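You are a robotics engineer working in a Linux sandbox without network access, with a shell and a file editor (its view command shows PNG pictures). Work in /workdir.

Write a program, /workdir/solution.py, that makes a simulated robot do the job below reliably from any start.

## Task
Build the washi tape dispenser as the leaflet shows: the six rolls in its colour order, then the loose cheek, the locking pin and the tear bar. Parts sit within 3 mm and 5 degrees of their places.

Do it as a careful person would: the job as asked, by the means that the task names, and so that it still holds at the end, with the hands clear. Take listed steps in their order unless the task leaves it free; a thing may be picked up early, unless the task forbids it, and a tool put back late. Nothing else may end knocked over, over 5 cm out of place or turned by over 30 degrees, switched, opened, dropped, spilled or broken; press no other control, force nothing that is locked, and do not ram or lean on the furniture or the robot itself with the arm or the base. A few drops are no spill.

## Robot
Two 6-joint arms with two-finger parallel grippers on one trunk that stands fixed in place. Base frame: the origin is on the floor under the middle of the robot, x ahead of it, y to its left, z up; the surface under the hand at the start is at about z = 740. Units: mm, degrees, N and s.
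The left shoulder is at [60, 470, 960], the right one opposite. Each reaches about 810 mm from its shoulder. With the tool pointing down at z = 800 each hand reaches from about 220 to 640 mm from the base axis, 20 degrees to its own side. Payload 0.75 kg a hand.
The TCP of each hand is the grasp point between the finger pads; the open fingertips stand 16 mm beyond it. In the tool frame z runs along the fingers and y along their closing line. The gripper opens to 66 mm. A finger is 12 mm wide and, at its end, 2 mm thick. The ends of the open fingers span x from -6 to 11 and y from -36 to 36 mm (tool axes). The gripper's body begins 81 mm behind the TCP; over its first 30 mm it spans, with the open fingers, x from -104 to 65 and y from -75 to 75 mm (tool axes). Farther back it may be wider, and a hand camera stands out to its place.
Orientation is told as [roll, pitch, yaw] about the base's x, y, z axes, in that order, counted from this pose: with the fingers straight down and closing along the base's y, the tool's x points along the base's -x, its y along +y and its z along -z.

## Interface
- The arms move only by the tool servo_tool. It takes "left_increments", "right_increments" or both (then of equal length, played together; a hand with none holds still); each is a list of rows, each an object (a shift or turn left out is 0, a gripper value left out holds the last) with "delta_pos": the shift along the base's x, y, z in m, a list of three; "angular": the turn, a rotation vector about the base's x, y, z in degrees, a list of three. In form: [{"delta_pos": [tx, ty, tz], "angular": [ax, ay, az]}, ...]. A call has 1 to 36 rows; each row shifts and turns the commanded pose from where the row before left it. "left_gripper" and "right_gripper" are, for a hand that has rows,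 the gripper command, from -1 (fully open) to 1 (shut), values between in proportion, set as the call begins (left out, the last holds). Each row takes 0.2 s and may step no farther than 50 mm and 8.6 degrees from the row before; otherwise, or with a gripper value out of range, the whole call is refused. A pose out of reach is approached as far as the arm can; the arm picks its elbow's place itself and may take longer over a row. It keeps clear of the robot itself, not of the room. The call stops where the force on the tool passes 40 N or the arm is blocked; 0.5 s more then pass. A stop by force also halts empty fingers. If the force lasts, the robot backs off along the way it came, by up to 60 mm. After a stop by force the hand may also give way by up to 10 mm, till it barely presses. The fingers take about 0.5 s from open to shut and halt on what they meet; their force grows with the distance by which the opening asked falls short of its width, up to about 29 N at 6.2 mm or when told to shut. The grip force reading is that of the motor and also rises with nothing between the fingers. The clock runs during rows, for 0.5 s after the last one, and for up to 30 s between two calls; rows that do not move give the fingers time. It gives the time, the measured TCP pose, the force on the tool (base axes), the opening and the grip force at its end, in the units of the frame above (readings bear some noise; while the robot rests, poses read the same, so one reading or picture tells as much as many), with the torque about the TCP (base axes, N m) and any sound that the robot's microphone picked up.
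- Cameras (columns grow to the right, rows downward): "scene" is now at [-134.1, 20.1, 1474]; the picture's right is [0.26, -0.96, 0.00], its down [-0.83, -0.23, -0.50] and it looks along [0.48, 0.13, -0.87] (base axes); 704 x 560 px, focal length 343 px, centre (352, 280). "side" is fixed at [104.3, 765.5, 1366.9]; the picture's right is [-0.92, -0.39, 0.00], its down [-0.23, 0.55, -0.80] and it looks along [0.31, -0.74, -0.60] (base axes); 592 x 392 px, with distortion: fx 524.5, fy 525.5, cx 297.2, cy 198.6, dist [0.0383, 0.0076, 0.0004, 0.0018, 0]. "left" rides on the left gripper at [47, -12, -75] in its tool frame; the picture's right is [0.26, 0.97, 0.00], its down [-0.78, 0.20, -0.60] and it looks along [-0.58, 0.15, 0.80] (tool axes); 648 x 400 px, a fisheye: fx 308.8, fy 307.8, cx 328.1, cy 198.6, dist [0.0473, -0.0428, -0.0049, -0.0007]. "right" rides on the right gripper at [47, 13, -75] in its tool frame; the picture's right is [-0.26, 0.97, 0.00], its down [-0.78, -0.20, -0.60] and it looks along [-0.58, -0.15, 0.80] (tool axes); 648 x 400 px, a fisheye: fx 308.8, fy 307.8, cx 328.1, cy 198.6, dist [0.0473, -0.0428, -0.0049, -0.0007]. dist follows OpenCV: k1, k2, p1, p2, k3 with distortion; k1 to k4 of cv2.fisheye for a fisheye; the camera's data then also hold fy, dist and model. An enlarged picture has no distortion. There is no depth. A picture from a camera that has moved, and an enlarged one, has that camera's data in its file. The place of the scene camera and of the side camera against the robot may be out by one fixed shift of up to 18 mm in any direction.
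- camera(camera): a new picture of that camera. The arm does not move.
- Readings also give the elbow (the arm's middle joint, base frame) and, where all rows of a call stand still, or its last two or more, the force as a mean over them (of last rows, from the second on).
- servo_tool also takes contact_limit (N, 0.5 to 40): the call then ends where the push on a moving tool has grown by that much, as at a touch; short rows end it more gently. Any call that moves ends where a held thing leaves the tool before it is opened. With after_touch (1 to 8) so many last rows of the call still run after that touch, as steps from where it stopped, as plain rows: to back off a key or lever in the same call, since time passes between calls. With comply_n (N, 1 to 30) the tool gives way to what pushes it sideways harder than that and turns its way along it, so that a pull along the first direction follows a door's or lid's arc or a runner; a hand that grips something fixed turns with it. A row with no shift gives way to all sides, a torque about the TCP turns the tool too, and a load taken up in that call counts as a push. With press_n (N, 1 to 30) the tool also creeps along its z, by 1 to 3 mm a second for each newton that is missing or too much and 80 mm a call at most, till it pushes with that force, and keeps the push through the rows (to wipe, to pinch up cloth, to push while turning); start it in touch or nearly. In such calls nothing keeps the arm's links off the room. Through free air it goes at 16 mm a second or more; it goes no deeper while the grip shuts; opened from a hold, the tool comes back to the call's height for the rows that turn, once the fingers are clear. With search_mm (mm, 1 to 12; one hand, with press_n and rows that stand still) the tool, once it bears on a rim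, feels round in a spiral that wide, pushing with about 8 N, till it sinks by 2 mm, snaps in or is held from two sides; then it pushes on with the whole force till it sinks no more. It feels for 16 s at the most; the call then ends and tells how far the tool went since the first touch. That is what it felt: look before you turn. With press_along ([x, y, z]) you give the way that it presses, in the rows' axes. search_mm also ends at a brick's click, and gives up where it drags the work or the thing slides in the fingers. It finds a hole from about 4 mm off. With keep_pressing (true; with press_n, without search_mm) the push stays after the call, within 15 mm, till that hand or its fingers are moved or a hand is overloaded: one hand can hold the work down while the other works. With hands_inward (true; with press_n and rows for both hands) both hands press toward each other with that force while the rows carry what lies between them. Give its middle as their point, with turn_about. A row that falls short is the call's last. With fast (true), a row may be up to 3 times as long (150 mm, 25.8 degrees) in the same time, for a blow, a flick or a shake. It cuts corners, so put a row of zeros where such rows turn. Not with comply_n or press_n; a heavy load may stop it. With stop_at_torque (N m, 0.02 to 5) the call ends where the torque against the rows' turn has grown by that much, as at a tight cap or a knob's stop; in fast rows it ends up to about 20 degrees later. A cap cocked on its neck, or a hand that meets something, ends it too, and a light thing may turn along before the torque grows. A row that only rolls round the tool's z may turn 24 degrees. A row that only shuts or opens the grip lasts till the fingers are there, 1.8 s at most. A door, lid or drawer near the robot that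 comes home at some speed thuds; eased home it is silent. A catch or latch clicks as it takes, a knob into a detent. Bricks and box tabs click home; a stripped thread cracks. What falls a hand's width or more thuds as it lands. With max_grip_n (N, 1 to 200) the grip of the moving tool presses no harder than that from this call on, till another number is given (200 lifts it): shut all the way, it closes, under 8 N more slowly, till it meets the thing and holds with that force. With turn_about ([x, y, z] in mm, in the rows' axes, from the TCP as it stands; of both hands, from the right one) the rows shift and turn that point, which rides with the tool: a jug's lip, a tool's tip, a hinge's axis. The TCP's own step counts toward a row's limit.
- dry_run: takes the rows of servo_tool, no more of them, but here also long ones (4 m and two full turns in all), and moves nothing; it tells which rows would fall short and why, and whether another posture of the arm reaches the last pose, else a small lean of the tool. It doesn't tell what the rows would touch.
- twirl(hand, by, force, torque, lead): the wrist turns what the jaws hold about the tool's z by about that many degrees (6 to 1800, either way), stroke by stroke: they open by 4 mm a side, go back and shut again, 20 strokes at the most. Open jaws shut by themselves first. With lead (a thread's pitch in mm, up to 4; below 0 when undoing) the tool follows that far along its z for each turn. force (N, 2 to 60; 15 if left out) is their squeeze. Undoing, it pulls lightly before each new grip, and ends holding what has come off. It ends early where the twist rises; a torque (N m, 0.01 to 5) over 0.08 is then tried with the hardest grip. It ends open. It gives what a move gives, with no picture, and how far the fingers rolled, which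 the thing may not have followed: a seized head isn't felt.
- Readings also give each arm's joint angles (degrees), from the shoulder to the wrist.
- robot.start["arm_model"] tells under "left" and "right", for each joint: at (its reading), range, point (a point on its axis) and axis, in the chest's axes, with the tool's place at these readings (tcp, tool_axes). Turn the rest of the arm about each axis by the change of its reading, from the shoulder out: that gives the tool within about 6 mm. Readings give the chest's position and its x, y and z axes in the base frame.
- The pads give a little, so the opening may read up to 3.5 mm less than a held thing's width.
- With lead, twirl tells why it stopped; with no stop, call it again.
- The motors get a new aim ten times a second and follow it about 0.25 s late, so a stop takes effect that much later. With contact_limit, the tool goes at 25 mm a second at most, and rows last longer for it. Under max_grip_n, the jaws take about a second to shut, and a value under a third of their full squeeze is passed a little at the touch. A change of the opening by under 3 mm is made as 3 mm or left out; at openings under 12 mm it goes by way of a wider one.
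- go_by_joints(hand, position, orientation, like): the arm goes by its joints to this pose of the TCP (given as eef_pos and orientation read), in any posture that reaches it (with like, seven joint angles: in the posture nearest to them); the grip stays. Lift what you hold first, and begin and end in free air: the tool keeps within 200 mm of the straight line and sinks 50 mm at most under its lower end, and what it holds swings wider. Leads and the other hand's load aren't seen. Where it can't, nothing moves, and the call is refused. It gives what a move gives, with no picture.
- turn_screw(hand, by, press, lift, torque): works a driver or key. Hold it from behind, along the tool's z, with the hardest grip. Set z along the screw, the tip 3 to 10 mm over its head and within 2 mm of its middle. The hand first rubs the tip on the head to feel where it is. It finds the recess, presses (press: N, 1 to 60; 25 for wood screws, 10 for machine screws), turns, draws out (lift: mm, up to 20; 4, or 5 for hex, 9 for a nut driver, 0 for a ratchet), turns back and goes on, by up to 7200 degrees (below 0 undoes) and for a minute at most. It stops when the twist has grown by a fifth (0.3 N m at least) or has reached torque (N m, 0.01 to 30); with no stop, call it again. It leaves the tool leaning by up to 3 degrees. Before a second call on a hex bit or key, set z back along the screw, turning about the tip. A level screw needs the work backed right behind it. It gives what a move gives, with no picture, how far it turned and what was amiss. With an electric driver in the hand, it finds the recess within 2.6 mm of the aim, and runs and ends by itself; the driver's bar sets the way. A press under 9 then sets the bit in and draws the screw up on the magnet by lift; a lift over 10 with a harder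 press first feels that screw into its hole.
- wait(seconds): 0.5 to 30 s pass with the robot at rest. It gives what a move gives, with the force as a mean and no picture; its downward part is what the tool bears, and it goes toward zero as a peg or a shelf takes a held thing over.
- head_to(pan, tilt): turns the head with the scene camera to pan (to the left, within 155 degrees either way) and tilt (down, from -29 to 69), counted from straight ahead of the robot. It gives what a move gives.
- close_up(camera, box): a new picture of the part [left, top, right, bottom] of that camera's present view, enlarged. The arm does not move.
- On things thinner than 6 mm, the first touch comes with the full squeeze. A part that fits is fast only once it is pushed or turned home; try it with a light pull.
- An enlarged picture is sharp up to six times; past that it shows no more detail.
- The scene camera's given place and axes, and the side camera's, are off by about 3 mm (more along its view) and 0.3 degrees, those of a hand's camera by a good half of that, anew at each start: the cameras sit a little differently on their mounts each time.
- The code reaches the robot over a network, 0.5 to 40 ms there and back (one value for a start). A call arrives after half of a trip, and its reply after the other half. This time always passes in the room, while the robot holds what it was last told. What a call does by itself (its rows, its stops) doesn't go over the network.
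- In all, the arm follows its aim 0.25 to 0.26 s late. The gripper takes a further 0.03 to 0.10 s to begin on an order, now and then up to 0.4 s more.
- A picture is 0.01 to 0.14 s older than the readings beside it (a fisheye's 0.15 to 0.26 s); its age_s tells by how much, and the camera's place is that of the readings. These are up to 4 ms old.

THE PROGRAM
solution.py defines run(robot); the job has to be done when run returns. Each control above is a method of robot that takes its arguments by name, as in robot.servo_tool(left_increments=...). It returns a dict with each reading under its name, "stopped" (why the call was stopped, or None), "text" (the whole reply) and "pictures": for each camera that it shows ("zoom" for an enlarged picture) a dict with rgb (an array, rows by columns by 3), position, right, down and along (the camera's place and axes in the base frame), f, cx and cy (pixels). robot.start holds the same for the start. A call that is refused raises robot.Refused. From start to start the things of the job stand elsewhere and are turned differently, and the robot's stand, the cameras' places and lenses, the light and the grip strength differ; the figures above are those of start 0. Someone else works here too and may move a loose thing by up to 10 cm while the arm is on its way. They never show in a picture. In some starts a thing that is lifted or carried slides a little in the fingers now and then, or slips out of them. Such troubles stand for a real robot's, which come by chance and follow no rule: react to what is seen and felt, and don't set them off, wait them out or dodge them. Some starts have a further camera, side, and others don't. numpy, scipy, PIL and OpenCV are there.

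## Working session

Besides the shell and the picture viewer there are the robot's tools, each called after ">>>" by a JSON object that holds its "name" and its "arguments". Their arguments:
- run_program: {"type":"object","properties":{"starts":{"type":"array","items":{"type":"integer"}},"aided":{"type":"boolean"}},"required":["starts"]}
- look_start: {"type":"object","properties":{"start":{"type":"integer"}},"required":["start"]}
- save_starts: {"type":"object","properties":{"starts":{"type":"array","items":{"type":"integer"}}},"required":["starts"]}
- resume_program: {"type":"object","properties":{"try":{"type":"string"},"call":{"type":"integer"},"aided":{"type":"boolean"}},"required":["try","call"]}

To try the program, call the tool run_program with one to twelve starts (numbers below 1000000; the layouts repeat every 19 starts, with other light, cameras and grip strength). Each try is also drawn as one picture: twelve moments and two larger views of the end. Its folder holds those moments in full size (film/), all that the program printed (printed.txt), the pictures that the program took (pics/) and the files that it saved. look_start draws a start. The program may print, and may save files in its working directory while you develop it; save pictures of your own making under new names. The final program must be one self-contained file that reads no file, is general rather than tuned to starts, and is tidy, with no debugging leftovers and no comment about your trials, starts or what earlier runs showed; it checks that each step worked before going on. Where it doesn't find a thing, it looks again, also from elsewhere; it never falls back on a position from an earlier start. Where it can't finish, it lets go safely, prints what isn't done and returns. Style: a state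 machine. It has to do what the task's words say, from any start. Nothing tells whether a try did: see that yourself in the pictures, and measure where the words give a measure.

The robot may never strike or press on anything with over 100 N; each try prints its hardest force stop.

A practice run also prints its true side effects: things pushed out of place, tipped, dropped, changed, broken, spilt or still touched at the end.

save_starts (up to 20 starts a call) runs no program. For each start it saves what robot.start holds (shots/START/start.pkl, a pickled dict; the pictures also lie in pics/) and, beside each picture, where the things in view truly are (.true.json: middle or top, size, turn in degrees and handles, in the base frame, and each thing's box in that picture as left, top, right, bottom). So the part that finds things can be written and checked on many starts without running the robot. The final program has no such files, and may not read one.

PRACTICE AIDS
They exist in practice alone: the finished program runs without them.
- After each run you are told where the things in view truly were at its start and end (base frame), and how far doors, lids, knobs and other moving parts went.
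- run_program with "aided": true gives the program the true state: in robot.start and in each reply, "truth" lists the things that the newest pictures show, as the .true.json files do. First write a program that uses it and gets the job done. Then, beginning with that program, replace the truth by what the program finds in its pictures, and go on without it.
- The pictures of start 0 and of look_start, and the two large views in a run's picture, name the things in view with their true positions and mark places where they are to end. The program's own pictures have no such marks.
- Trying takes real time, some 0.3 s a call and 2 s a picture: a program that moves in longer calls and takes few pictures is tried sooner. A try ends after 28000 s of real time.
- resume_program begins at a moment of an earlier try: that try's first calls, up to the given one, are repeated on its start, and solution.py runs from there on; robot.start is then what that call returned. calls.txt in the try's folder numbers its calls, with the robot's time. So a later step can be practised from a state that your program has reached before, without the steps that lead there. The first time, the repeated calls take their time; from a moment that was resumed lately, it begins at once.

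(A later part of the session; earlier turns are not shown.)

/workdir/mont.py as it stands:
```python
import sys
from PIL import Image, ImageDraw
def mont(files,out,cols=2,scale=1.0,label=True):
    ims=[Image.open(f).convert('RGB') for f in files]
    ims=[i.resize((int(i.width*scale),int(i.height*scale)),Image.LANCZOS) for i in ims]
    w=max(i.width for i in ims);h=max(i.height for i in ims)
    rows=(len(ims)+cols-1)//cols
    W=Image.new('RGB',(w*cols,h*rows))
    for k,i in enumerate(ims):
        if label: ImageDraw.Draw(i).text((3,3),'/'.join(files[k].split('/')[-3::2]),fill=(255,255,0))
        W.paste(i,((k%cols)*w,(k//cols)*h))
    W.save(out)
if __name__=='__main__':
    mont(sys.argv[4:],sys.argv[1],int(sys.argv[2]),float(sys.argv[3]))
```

```bash
cd /workdir && ls && cat kin.py && cat lay.py && cat vm.py && ls shots/0 shots/0/pics && cat shots/0/pics/000_scene.true.json | head -80
```

```text
ex.py
kin.py
lay.py
mont.py
pics
runs
shots
solution.py
start0
t1.py
t2.py
t3.py
views1.pkl
views2.pkl
vm.py
import numpy as np, pickle
from scipy.spatial.transform import Rotation as Rot
R0=np.diag([-1.,1,-1])
def unit(v): v=np.array(v,float); return v/np.linalg.norm(v)
def Rz(a): return Rot.from_euler('z',a,degrees=True).as_matrix()
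def Ry(a): return Rot.from_euler('y',a,degrees=True).as_matrix()
def Rx(a): return Rot.from_euler('x',a,degrees=True).as_matrix()
def rpy(o): return Rot.from_euler('xyz',o,degrees=True).as_matrix()@R0
def pose(R,p):
    T=np.eye(4);T[:3,:3]=R;T[:3,3]=p;return T
class Kin:
    def __init__(s,h):
        s.sg=np.array([-1,1,1,-1,1,-1.]) if h=='left' else np.ones(6)
        s.sh=np.array([60,470 if h=='left' else -470,960.])
    def chain(s,q):
        q=q*s.sg
        R=Rz(q[0])@Ry(q[1]);e=s.sh+R@[59.55,0,300]
        R=R@Ry(q[2]);w=e+R@[0,0,300]
        R=R@Rz(q[3])@Ry(q[4])@Rz(q[5])
        return e,w,pose(R,w+R@[0,0,199.7])
    def fk(s,q): return s.chain(q)[2]
    def ik(s,T):
        R=T[:3,:3];w=T[:3,3]-R[:,2]*199.7-s.sh
        a=np.hypot(59.55,300);d=np.linalg.norm(w)
        if d>a+299.9: return None
        q0=np.degrees(np.arctan2(w[1],w[0]));off=np.degrees(np.arctan2(59.55,300))
        el=np.degrees(np.arccos((d*d-a*a-9e4)/(600*a)))
        q1=np.degrees(np.arctan2(np.hypot(w[0],w[1]),w[2])-np.arccos((a*a+d*d-9e4)/(2*a*d)))-off
        q2=el+off
        M=(Rz(q0)@Ry(q1+q2)).T@R
        return np.r_[q0,q1,q2,Rot.from_matrix(M).as_euler('ZYZ',degrees=True)]*s.sg
class J:
    def __init__(s,robot):
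        s.r=robot;s.last=robot.start;s.k={h:Kin(h) for h in('left','right')}
        s.c={h:s.k[h].ik(s.T(h)) for h in s.k}
    def T(s,h): return pose(rpy(s.last[h+'_orientation']),s.last[h+'_eef_pos'])
    def q(s,h):
        from scipy.optimize import least_squares
        q=np.delete(np.array(s.last[h+'_joint angles']),2);T=s.T(h);el=np.array(s.last[h+'_elbow'])
        def f(x):
            e,w,F=s.k[h].chain(x)
            return np.r_[x-q,F[:3,3]-T[:3,3],Rot.from_matrix(F[:3,:3]@T[:3,:3].T).as_rotvec(degrees=True),e-el]
        r=least_squares(f,q);s.res=np.abs(r.fun).max();return r.x
    def rows(s,h,Ts):
        A=s.k[h].fk(s.c[h]);out=[]
        for B in Ts:
            out.append({'delta_pos':list((B[:3,3]-A[:3,3])/1000),'angular':list(Rot.from_matrix(B[:3,:3]@A[:3,:3].T).as_rotvec(degrees=True))});A=B
        s.c[h]=s.k[h].ik(A)
        return out
    def toq(s,h,q,n=1,still=0,grip=None,**k):
        c=s.c[h];Ts=[s.k[h].fk(c+(q-c)*min(1,(i+1)/n)) for i in range(n+still)]
        a={h+'_increments':s.rows(h,Ts)}
        if grip is not None: a[h+'_gripper']=grip
        s.last=s.r.servo_tool(**a,**k)
        if s.last['stopped']: print('STOP',s.last['stopped'])
    def to(s,h,p,R,n=None,**k):
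        q=s.k[h].ik(pose(R,p))
        assert q is not None and abs(q[5])<172 and q[1]<69 and q[4]<124,(p,q)
        if n is None: n=int(max(1,np.ceil(np.linalg.norm(s.k[h].fk(s.c[h])[:3,3]-p)/25),np.ceil(np.abs(q-s.c[h]).sum()/8)))
        while n>30:
            s.toq(h,s.c[h]+(q-s.c[h])*30/n,30);n-=30
        s.toq(h,q,n,**k)
    def show(s,h,tag=''):
        r=s.last
        print(tag,r['t'],r[h+'_eef_pos'],r[h+'_orientation'],r[h+'_ft_force'],r[h+'_gripper_width'],r[h+'_grip_force'],(s.c[h]-s.q(h)).round(2))
    def shot(s,cam,box):
        r=s.r.close_up(camera=cam,box=box);s.truth=r.get('truth');return r['pictures']['zoom']
def zbox(p,c,r):
    d=np.array(c)-p['position']
    z=d@p['along'];u=p['cx']+p['f']*(d@p['right'])/z;v=p['cy']+p['f']*(d@p['down'])/z
    s=r*p['f']/z
    return [int(u-s),int(v-s*0.8),int(u+s),int(v+s*0.8)]
import json,numpy as np
def layout(i):
    th={}
    for c in ['scene','side','left','right']:
        for t in json.load(open(f'/workdir/shots/{i}/pics/000_{c}.true.json'))['things']:
            th[(t['name'],tuple(t['centre']))]=t
    return [t for k,t in sorted(th.items())]
if __name__=='__main__':
  for i in range(19):
    L=layout(i)
    s=[t for t in L if t['name']=='dispenser stand'][0]
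    a=np.radians(s['yaw']);d=np.array([np.cos(a),np.sin(a)]);c=np.array(s['centre'][:2])
    out=f'{i:2d} yaw {s["yaw"]:5.0f} '
    for nm,sh in(('L',(60,470)),('R',(60,-470))):
        sh=np.array(sh)
        out+=nm+' '+' '.join('%4.0f'%np.linalg.norm(c+d*k-sh) for k in(-55,0,100))+'  '
    for n,sh in (('loose cheek',(60,-470)),('locking pin',(60,470)),('tear bar',(60,470))):
        t=[t for t in L if t['name']==n][0]
        out+=' %s %4.0f'%(n[-5:],np.linalg.norm(np.array(t['centre'][:2])-sh))
    out+=' rolls '+' '.join('%4.0f'%min(np.linalg.norm(np.array(t['centre'][:2])-sh) for sh in((60,470),(60,-470))) for t in L if t['name']=='washi roll')
    print(out)
import pickle,sys
from PIL import Image,ImageDraw
def m(ims,out,cols,s,labels=None):
    W=Image.new('RGB',(s*cols,s*((len(ims)+cols-1)//cols)))
    for k,a in enumerate(ims):
        im=Image.fromarray(a);im=im.resize((s,int(s*im.height/im.width)),Image.LANCZOS);ImageDraw.Draw(im).text((3,3),str(labels[k] if labels else k),fill=(255,255,0));W.paste(im,((k%cols)*s,(k//cols)*s))
    W.save(out)
if __name__=='__main__':
    log=pickle.load(open(sys.argv[1],'rb'));idx=[int(x) for x in sys.argv[4:]]
    m([log[i][2]['rgb'] for i in idx],'/workdir/pics/a.png',int(sys.argv[2]),int(sys.argv[3]),idx)
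shots/0:
pics
start.pkl

shots/0/pics:
000_left.json
000_left.png
000_left.true.json
000_right.json
000_right.png
000_right.true.json
000_scene.json
000_scene.png
000_scene.true.json
000_side.json
000_side.png
000_side.true.json
{"time_s": 0.0, "things": [{"name": "dispenser stand", "centre": [383.0, -12.0, 782.0], "size": [175.0, 98.0, 84.0], "yaw": 162.0, "tilt": 0, "foot_top_z": [740.0, 824.0], "box": [385, 211, 452, 288]}, {"name": "washi roll", "centre": [288.0, -195.0, 767.0], "size": [44.0, 44.0, 15.0], "yaw": -67.0, "tilt": 90, "foot_top_z": [745.0, 789.0], "box": [485, 289, 501, 309]}, {"name": "washi roll", "centre": [380.0, 260.0, 767.0], "size": [44.0, 44.0, 15.0], "yaw": -74.0, "tilt": 90, "foot_top_z": [745.0, 789.0], "box": [311, 217, 318, 235]}, {"name": "washi roll", "centre": [350.0, 366.0, 767.0], "size": [44.0, 44.0, 15.0], "yaw": -74.0, "tilt": 90, "foot_top_z": [745.0, 789.0], "box": [267, 218, 276, 235]}, {"name": "washi roll", "centre": [309.0, -246.0, 767.0], "size": [44.0, 44.0, 15.0], "yaw": -67.0, "tilt": 90, "foot_top_z": [745.0, 789.0], "box": [508, 286, 525, 306]}, {"name": "washi roll", "centre": [365.0, 313.0, 767.0], "size": [44.0, 44.0, 15.0], "yaw": -74.0, "tilt": 90, "foot_top_z": [745.0, 789.0], "box": [289, 218, 297, 235]}, {"name": "washi roll", "centre": [267.0, -144.0, 767.0], "size": [44.0, 44.0, 15.0], "yaw": -67.0, "tilt": 90, "foot_top_z": [745.0, 789.0], "box": [462, 292, 477, 312]}, {"name": "loose cheek", "centre": [549.0, -203.0, 776.0], "size": [16.0, 80.0, 72.0], "yaw": -105.0, "tilt": 0, "foot_top_z": [740.0, 812.0], "box": [491, 193, 516, 232]}, {"name": "locking pin", "centre": [532.0, 168.0, 790.0], "size": [16.0, 16.0, 92.0], "yaw": -76.0, "tilt": 0, "foot_top_z": [744.0, 836.0], "box": [362, 170, 368, 193]}, {"name":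 "tear bar", "centre": [507.0, 263.0, 776.0], "size": [138.0, 4.0, 32.0], "yaw": -76.0, "tilt": 0, "foot_top_z": [760.0, 792.0], "box": [302, 183, 354, 192]}, {"name": "roll rest", "centre": [288.0, -195.0, 745.0], "size": [170.0, 52.0, 10.0], "yaw": -67.0, "tilt": 0, "foot_top_z": [740.0, 749.0], "box": [451, 291, 529, 319]}, {"name": "roll rest", "centre": [365.0, 313.0, 745.0], "size": [170.0, 52.0, 10.0], "yaw": -74.0, "tilt": 0, "foot_top_z": [740.0, 749.0], "box": [261, 224, 327, 241]}, {"name": "parts block", "centre": [513.0, 241.0, 753.0], "size": [195.0, 44.0, 26.0], "yaw": -76.0, "tilt": 0, "foot_top_z": [740.0, 766.0], "box": [301, 185, 372, 204]}, {"name": "leaflet", "centre": [729.0, 47.0, 873.0], "size": [420.0, 193.0, 265.0], "yaw": -83.0, "tilt": 0, "foot_top_z": [740.0, 1005.0], "box": [345, 50, 526, 188]}]}
```

View /workdir/start0/pics/000_scene.png

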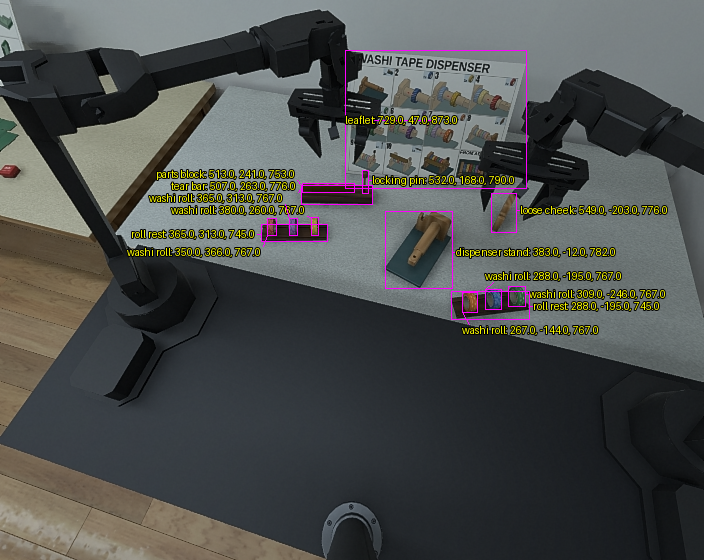

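```bash
cd /workdir && ls runs runs/003_start0/pics && python3 vm.py views1.pkl 4 500 0 1 8 9 10 11 12 13 && cp pics/a.png pics/b.png && python3 mont.py pics/c.png 2 1 runs/003_start0/pics/00[3-6]_zoom.png && python3 lay.py
```

```text
runs:
002_start0
003_start0
004_start0
005_start0
006_start0
006_start5
007_start0
008_start1
009_start0
010_start3

runs/003_start0/pics:
000_left.json
000_left.png
000_right.json
000_right.png
000_scene.json
000_scene.png
000_side.json
000_side.png
002_zoom.json
002_zoom.png
003_zoom.json
003_zoom.png
004_zoom.json
004_zoom.png
005_zoom.json
005_zoom.png
006_zoom.json
006_zoom.png
007_zoom.json
007_zoom.png
008_zoom.json
008_zoom.png
009_zoom.json
009_zoom.png
010_zoom.json
010_zoom.png
011_zoom.json
011_zoom.png
012_zoom.json
012_zoom.png
 0 yaw   162 L  624  580  505  R  579  560  539   cheek  557 g pin  560 r bar  493 rolls  386  357  335  308  343  383
 1 yaw   -93 L  428  467  546  R  698  648  558   cheek  543 g pin  387 r bar  389 rolls  196  353  237  408  283  462
 2 yaw   -81 L  566  610  692  R  711  674  614   cheek  698 g pin  471 r bar  374 rolls  363  402  446  577  562  552
 3 yaw   -48 L  536  590  689  R  569  555  544   cheek  428 g pin  444 r bar  386 rolls  268  237  303  217  351  401
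 4 yaw    69 L  519  493  457  R  612  666  765   cheek  571 g pin  605 r bar  549 rolls  424  403  389  405  408  418
 5 yaw   -15 L  549  595  682  R  632  652  699   cheek  641 g pin  603 r bar  578 rolls  311  360  360  390  425  408
 6 yaw   -44 L  478  532  632  R  638  625  613   cheek  511 g pin  430 r bar  402 rolls  317  281  252  326  308  298
 7 yaw    94 L  614  570  497  R  614  655  733   cheek  492 g pin  588 r bar  544 rolls  357  323  303  296  350  399
 8 yaw    10 L  556  586  647  R  624  664  741   cheek  439 g pin  519 r bar  482 rolls  255  304  355  317  350  387
 9 yaw   -66 L  529  582  680  R  627  598  556   cheek  563 g pin  535 r bar  535 rolls  394  382  376  316  352  393
10 yaw    94 L  656  611  536  R  593  631  706   cheek  496 g pin  524 r bar  494 rolls  371  335  305  330  368  410
11 yaw   -76 L  555  601  687  R  721  687  633   cheek  411 g pin  491 r bar  441 rolls  354  409  464  383  368  361
12 yaw    94 L  642  596  516  R  555  594  672   cheek  577 g pin  521 r bar  483 rolls  249  299  350  299  335  376
13 yaw   145 L  676  623  526  R  640  632  629   cheek  566 g pin  614 r bar  580 rolls  420  395  375  379  414  453
14 yaw   -19 L  574  623  715  R  665  684  728   cheek  722 g pin  433 r bar  334 rolls  413  464  517  589  596  607
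15 yaw  -144 L  599  588  582  R  715  662  566   cheek  516 g pin  514 r bar  463 rolls  257  299  344  315  358  404
16 yaw    63 L  705  684  657  R  592  643  738   cheek  520 g pin  477 r bar  418 rolls  399  363  331  368  394  424
17 yaw    82 L  564  524  459  R  563  613  706   cheek  558 g pin  415 r bar  395 rolls  336  385  184  436  225  270
18 yaw   109 L  642  589  495  R  554  583  644   cheek  508 g pin  548 r bar  479 rolls  249  294  342  340  366  397
```

View /workdir/pics/b.png

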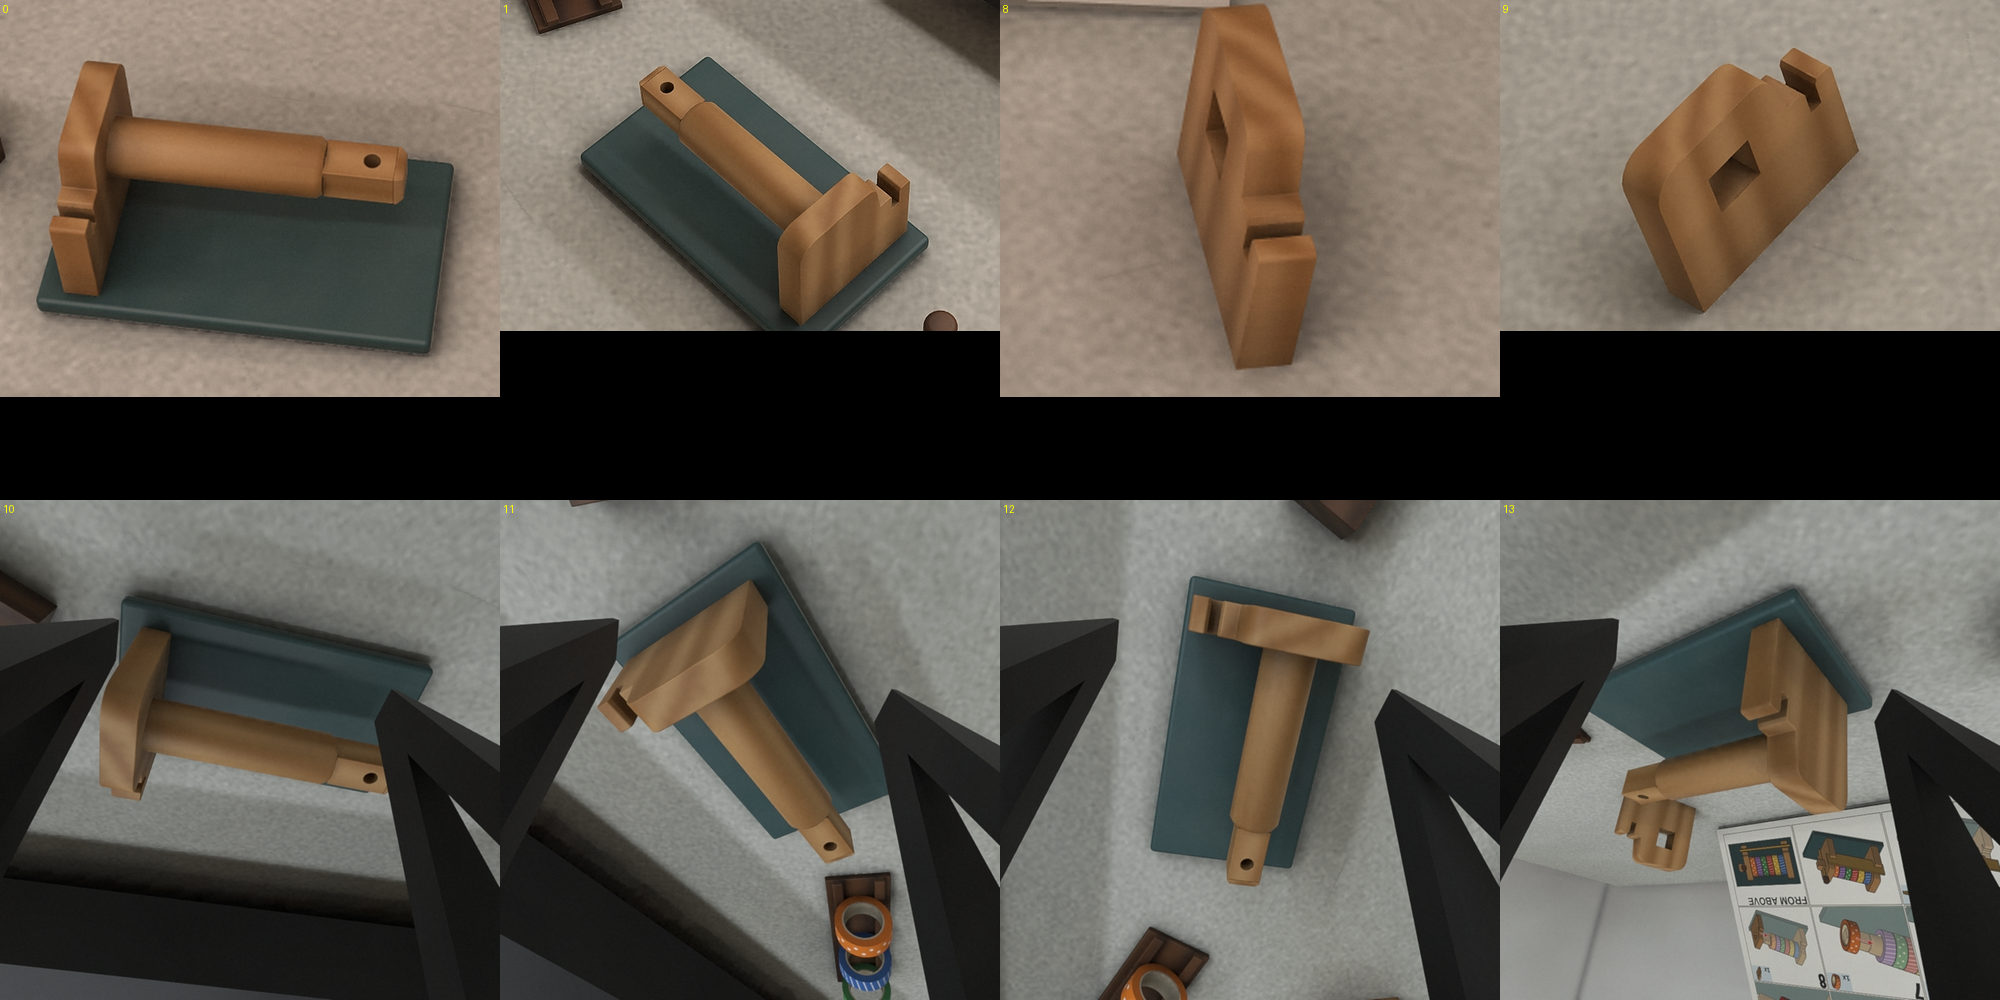

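View /workdir/pics/c.png

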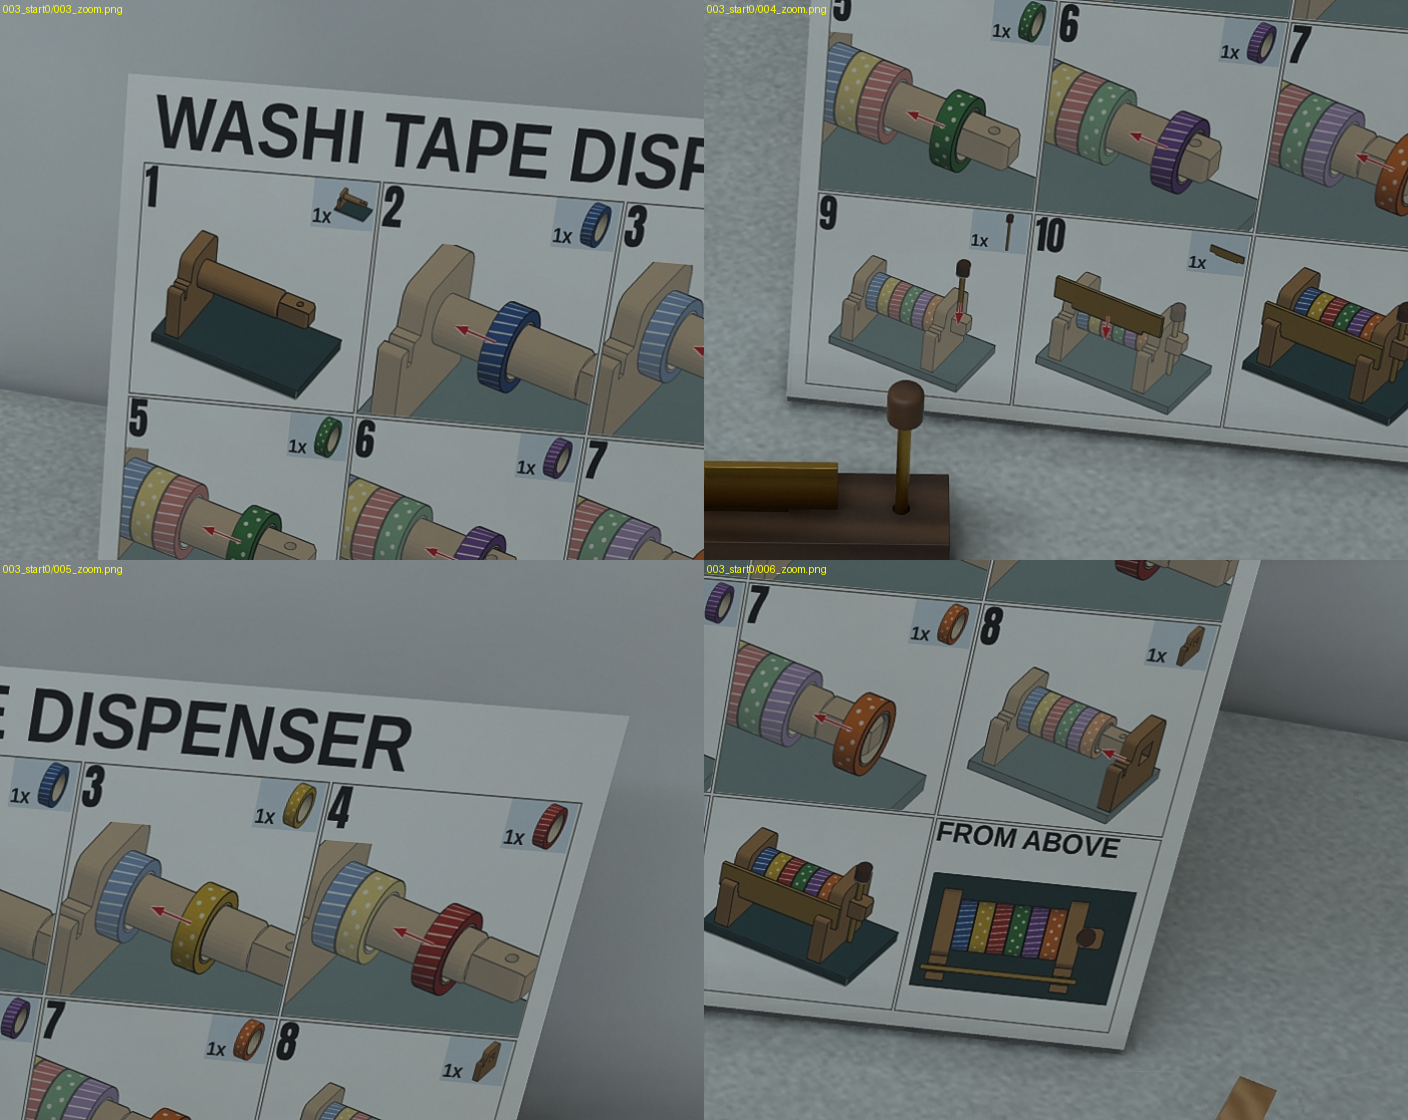

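```bash
cd /workdir && python3 vm.py views1.pkl 3 660 2 3 5 7 19 22 && cp pics/a.png pics/b.png && python3 vm.py views1.pkl 3 660 27 30 35 38 42 44 && cp pics/a.png pics/c.png && python3 vm.py views2.pkl 3 660 9 11 13 15 17 21
```

```text
(no output)
```

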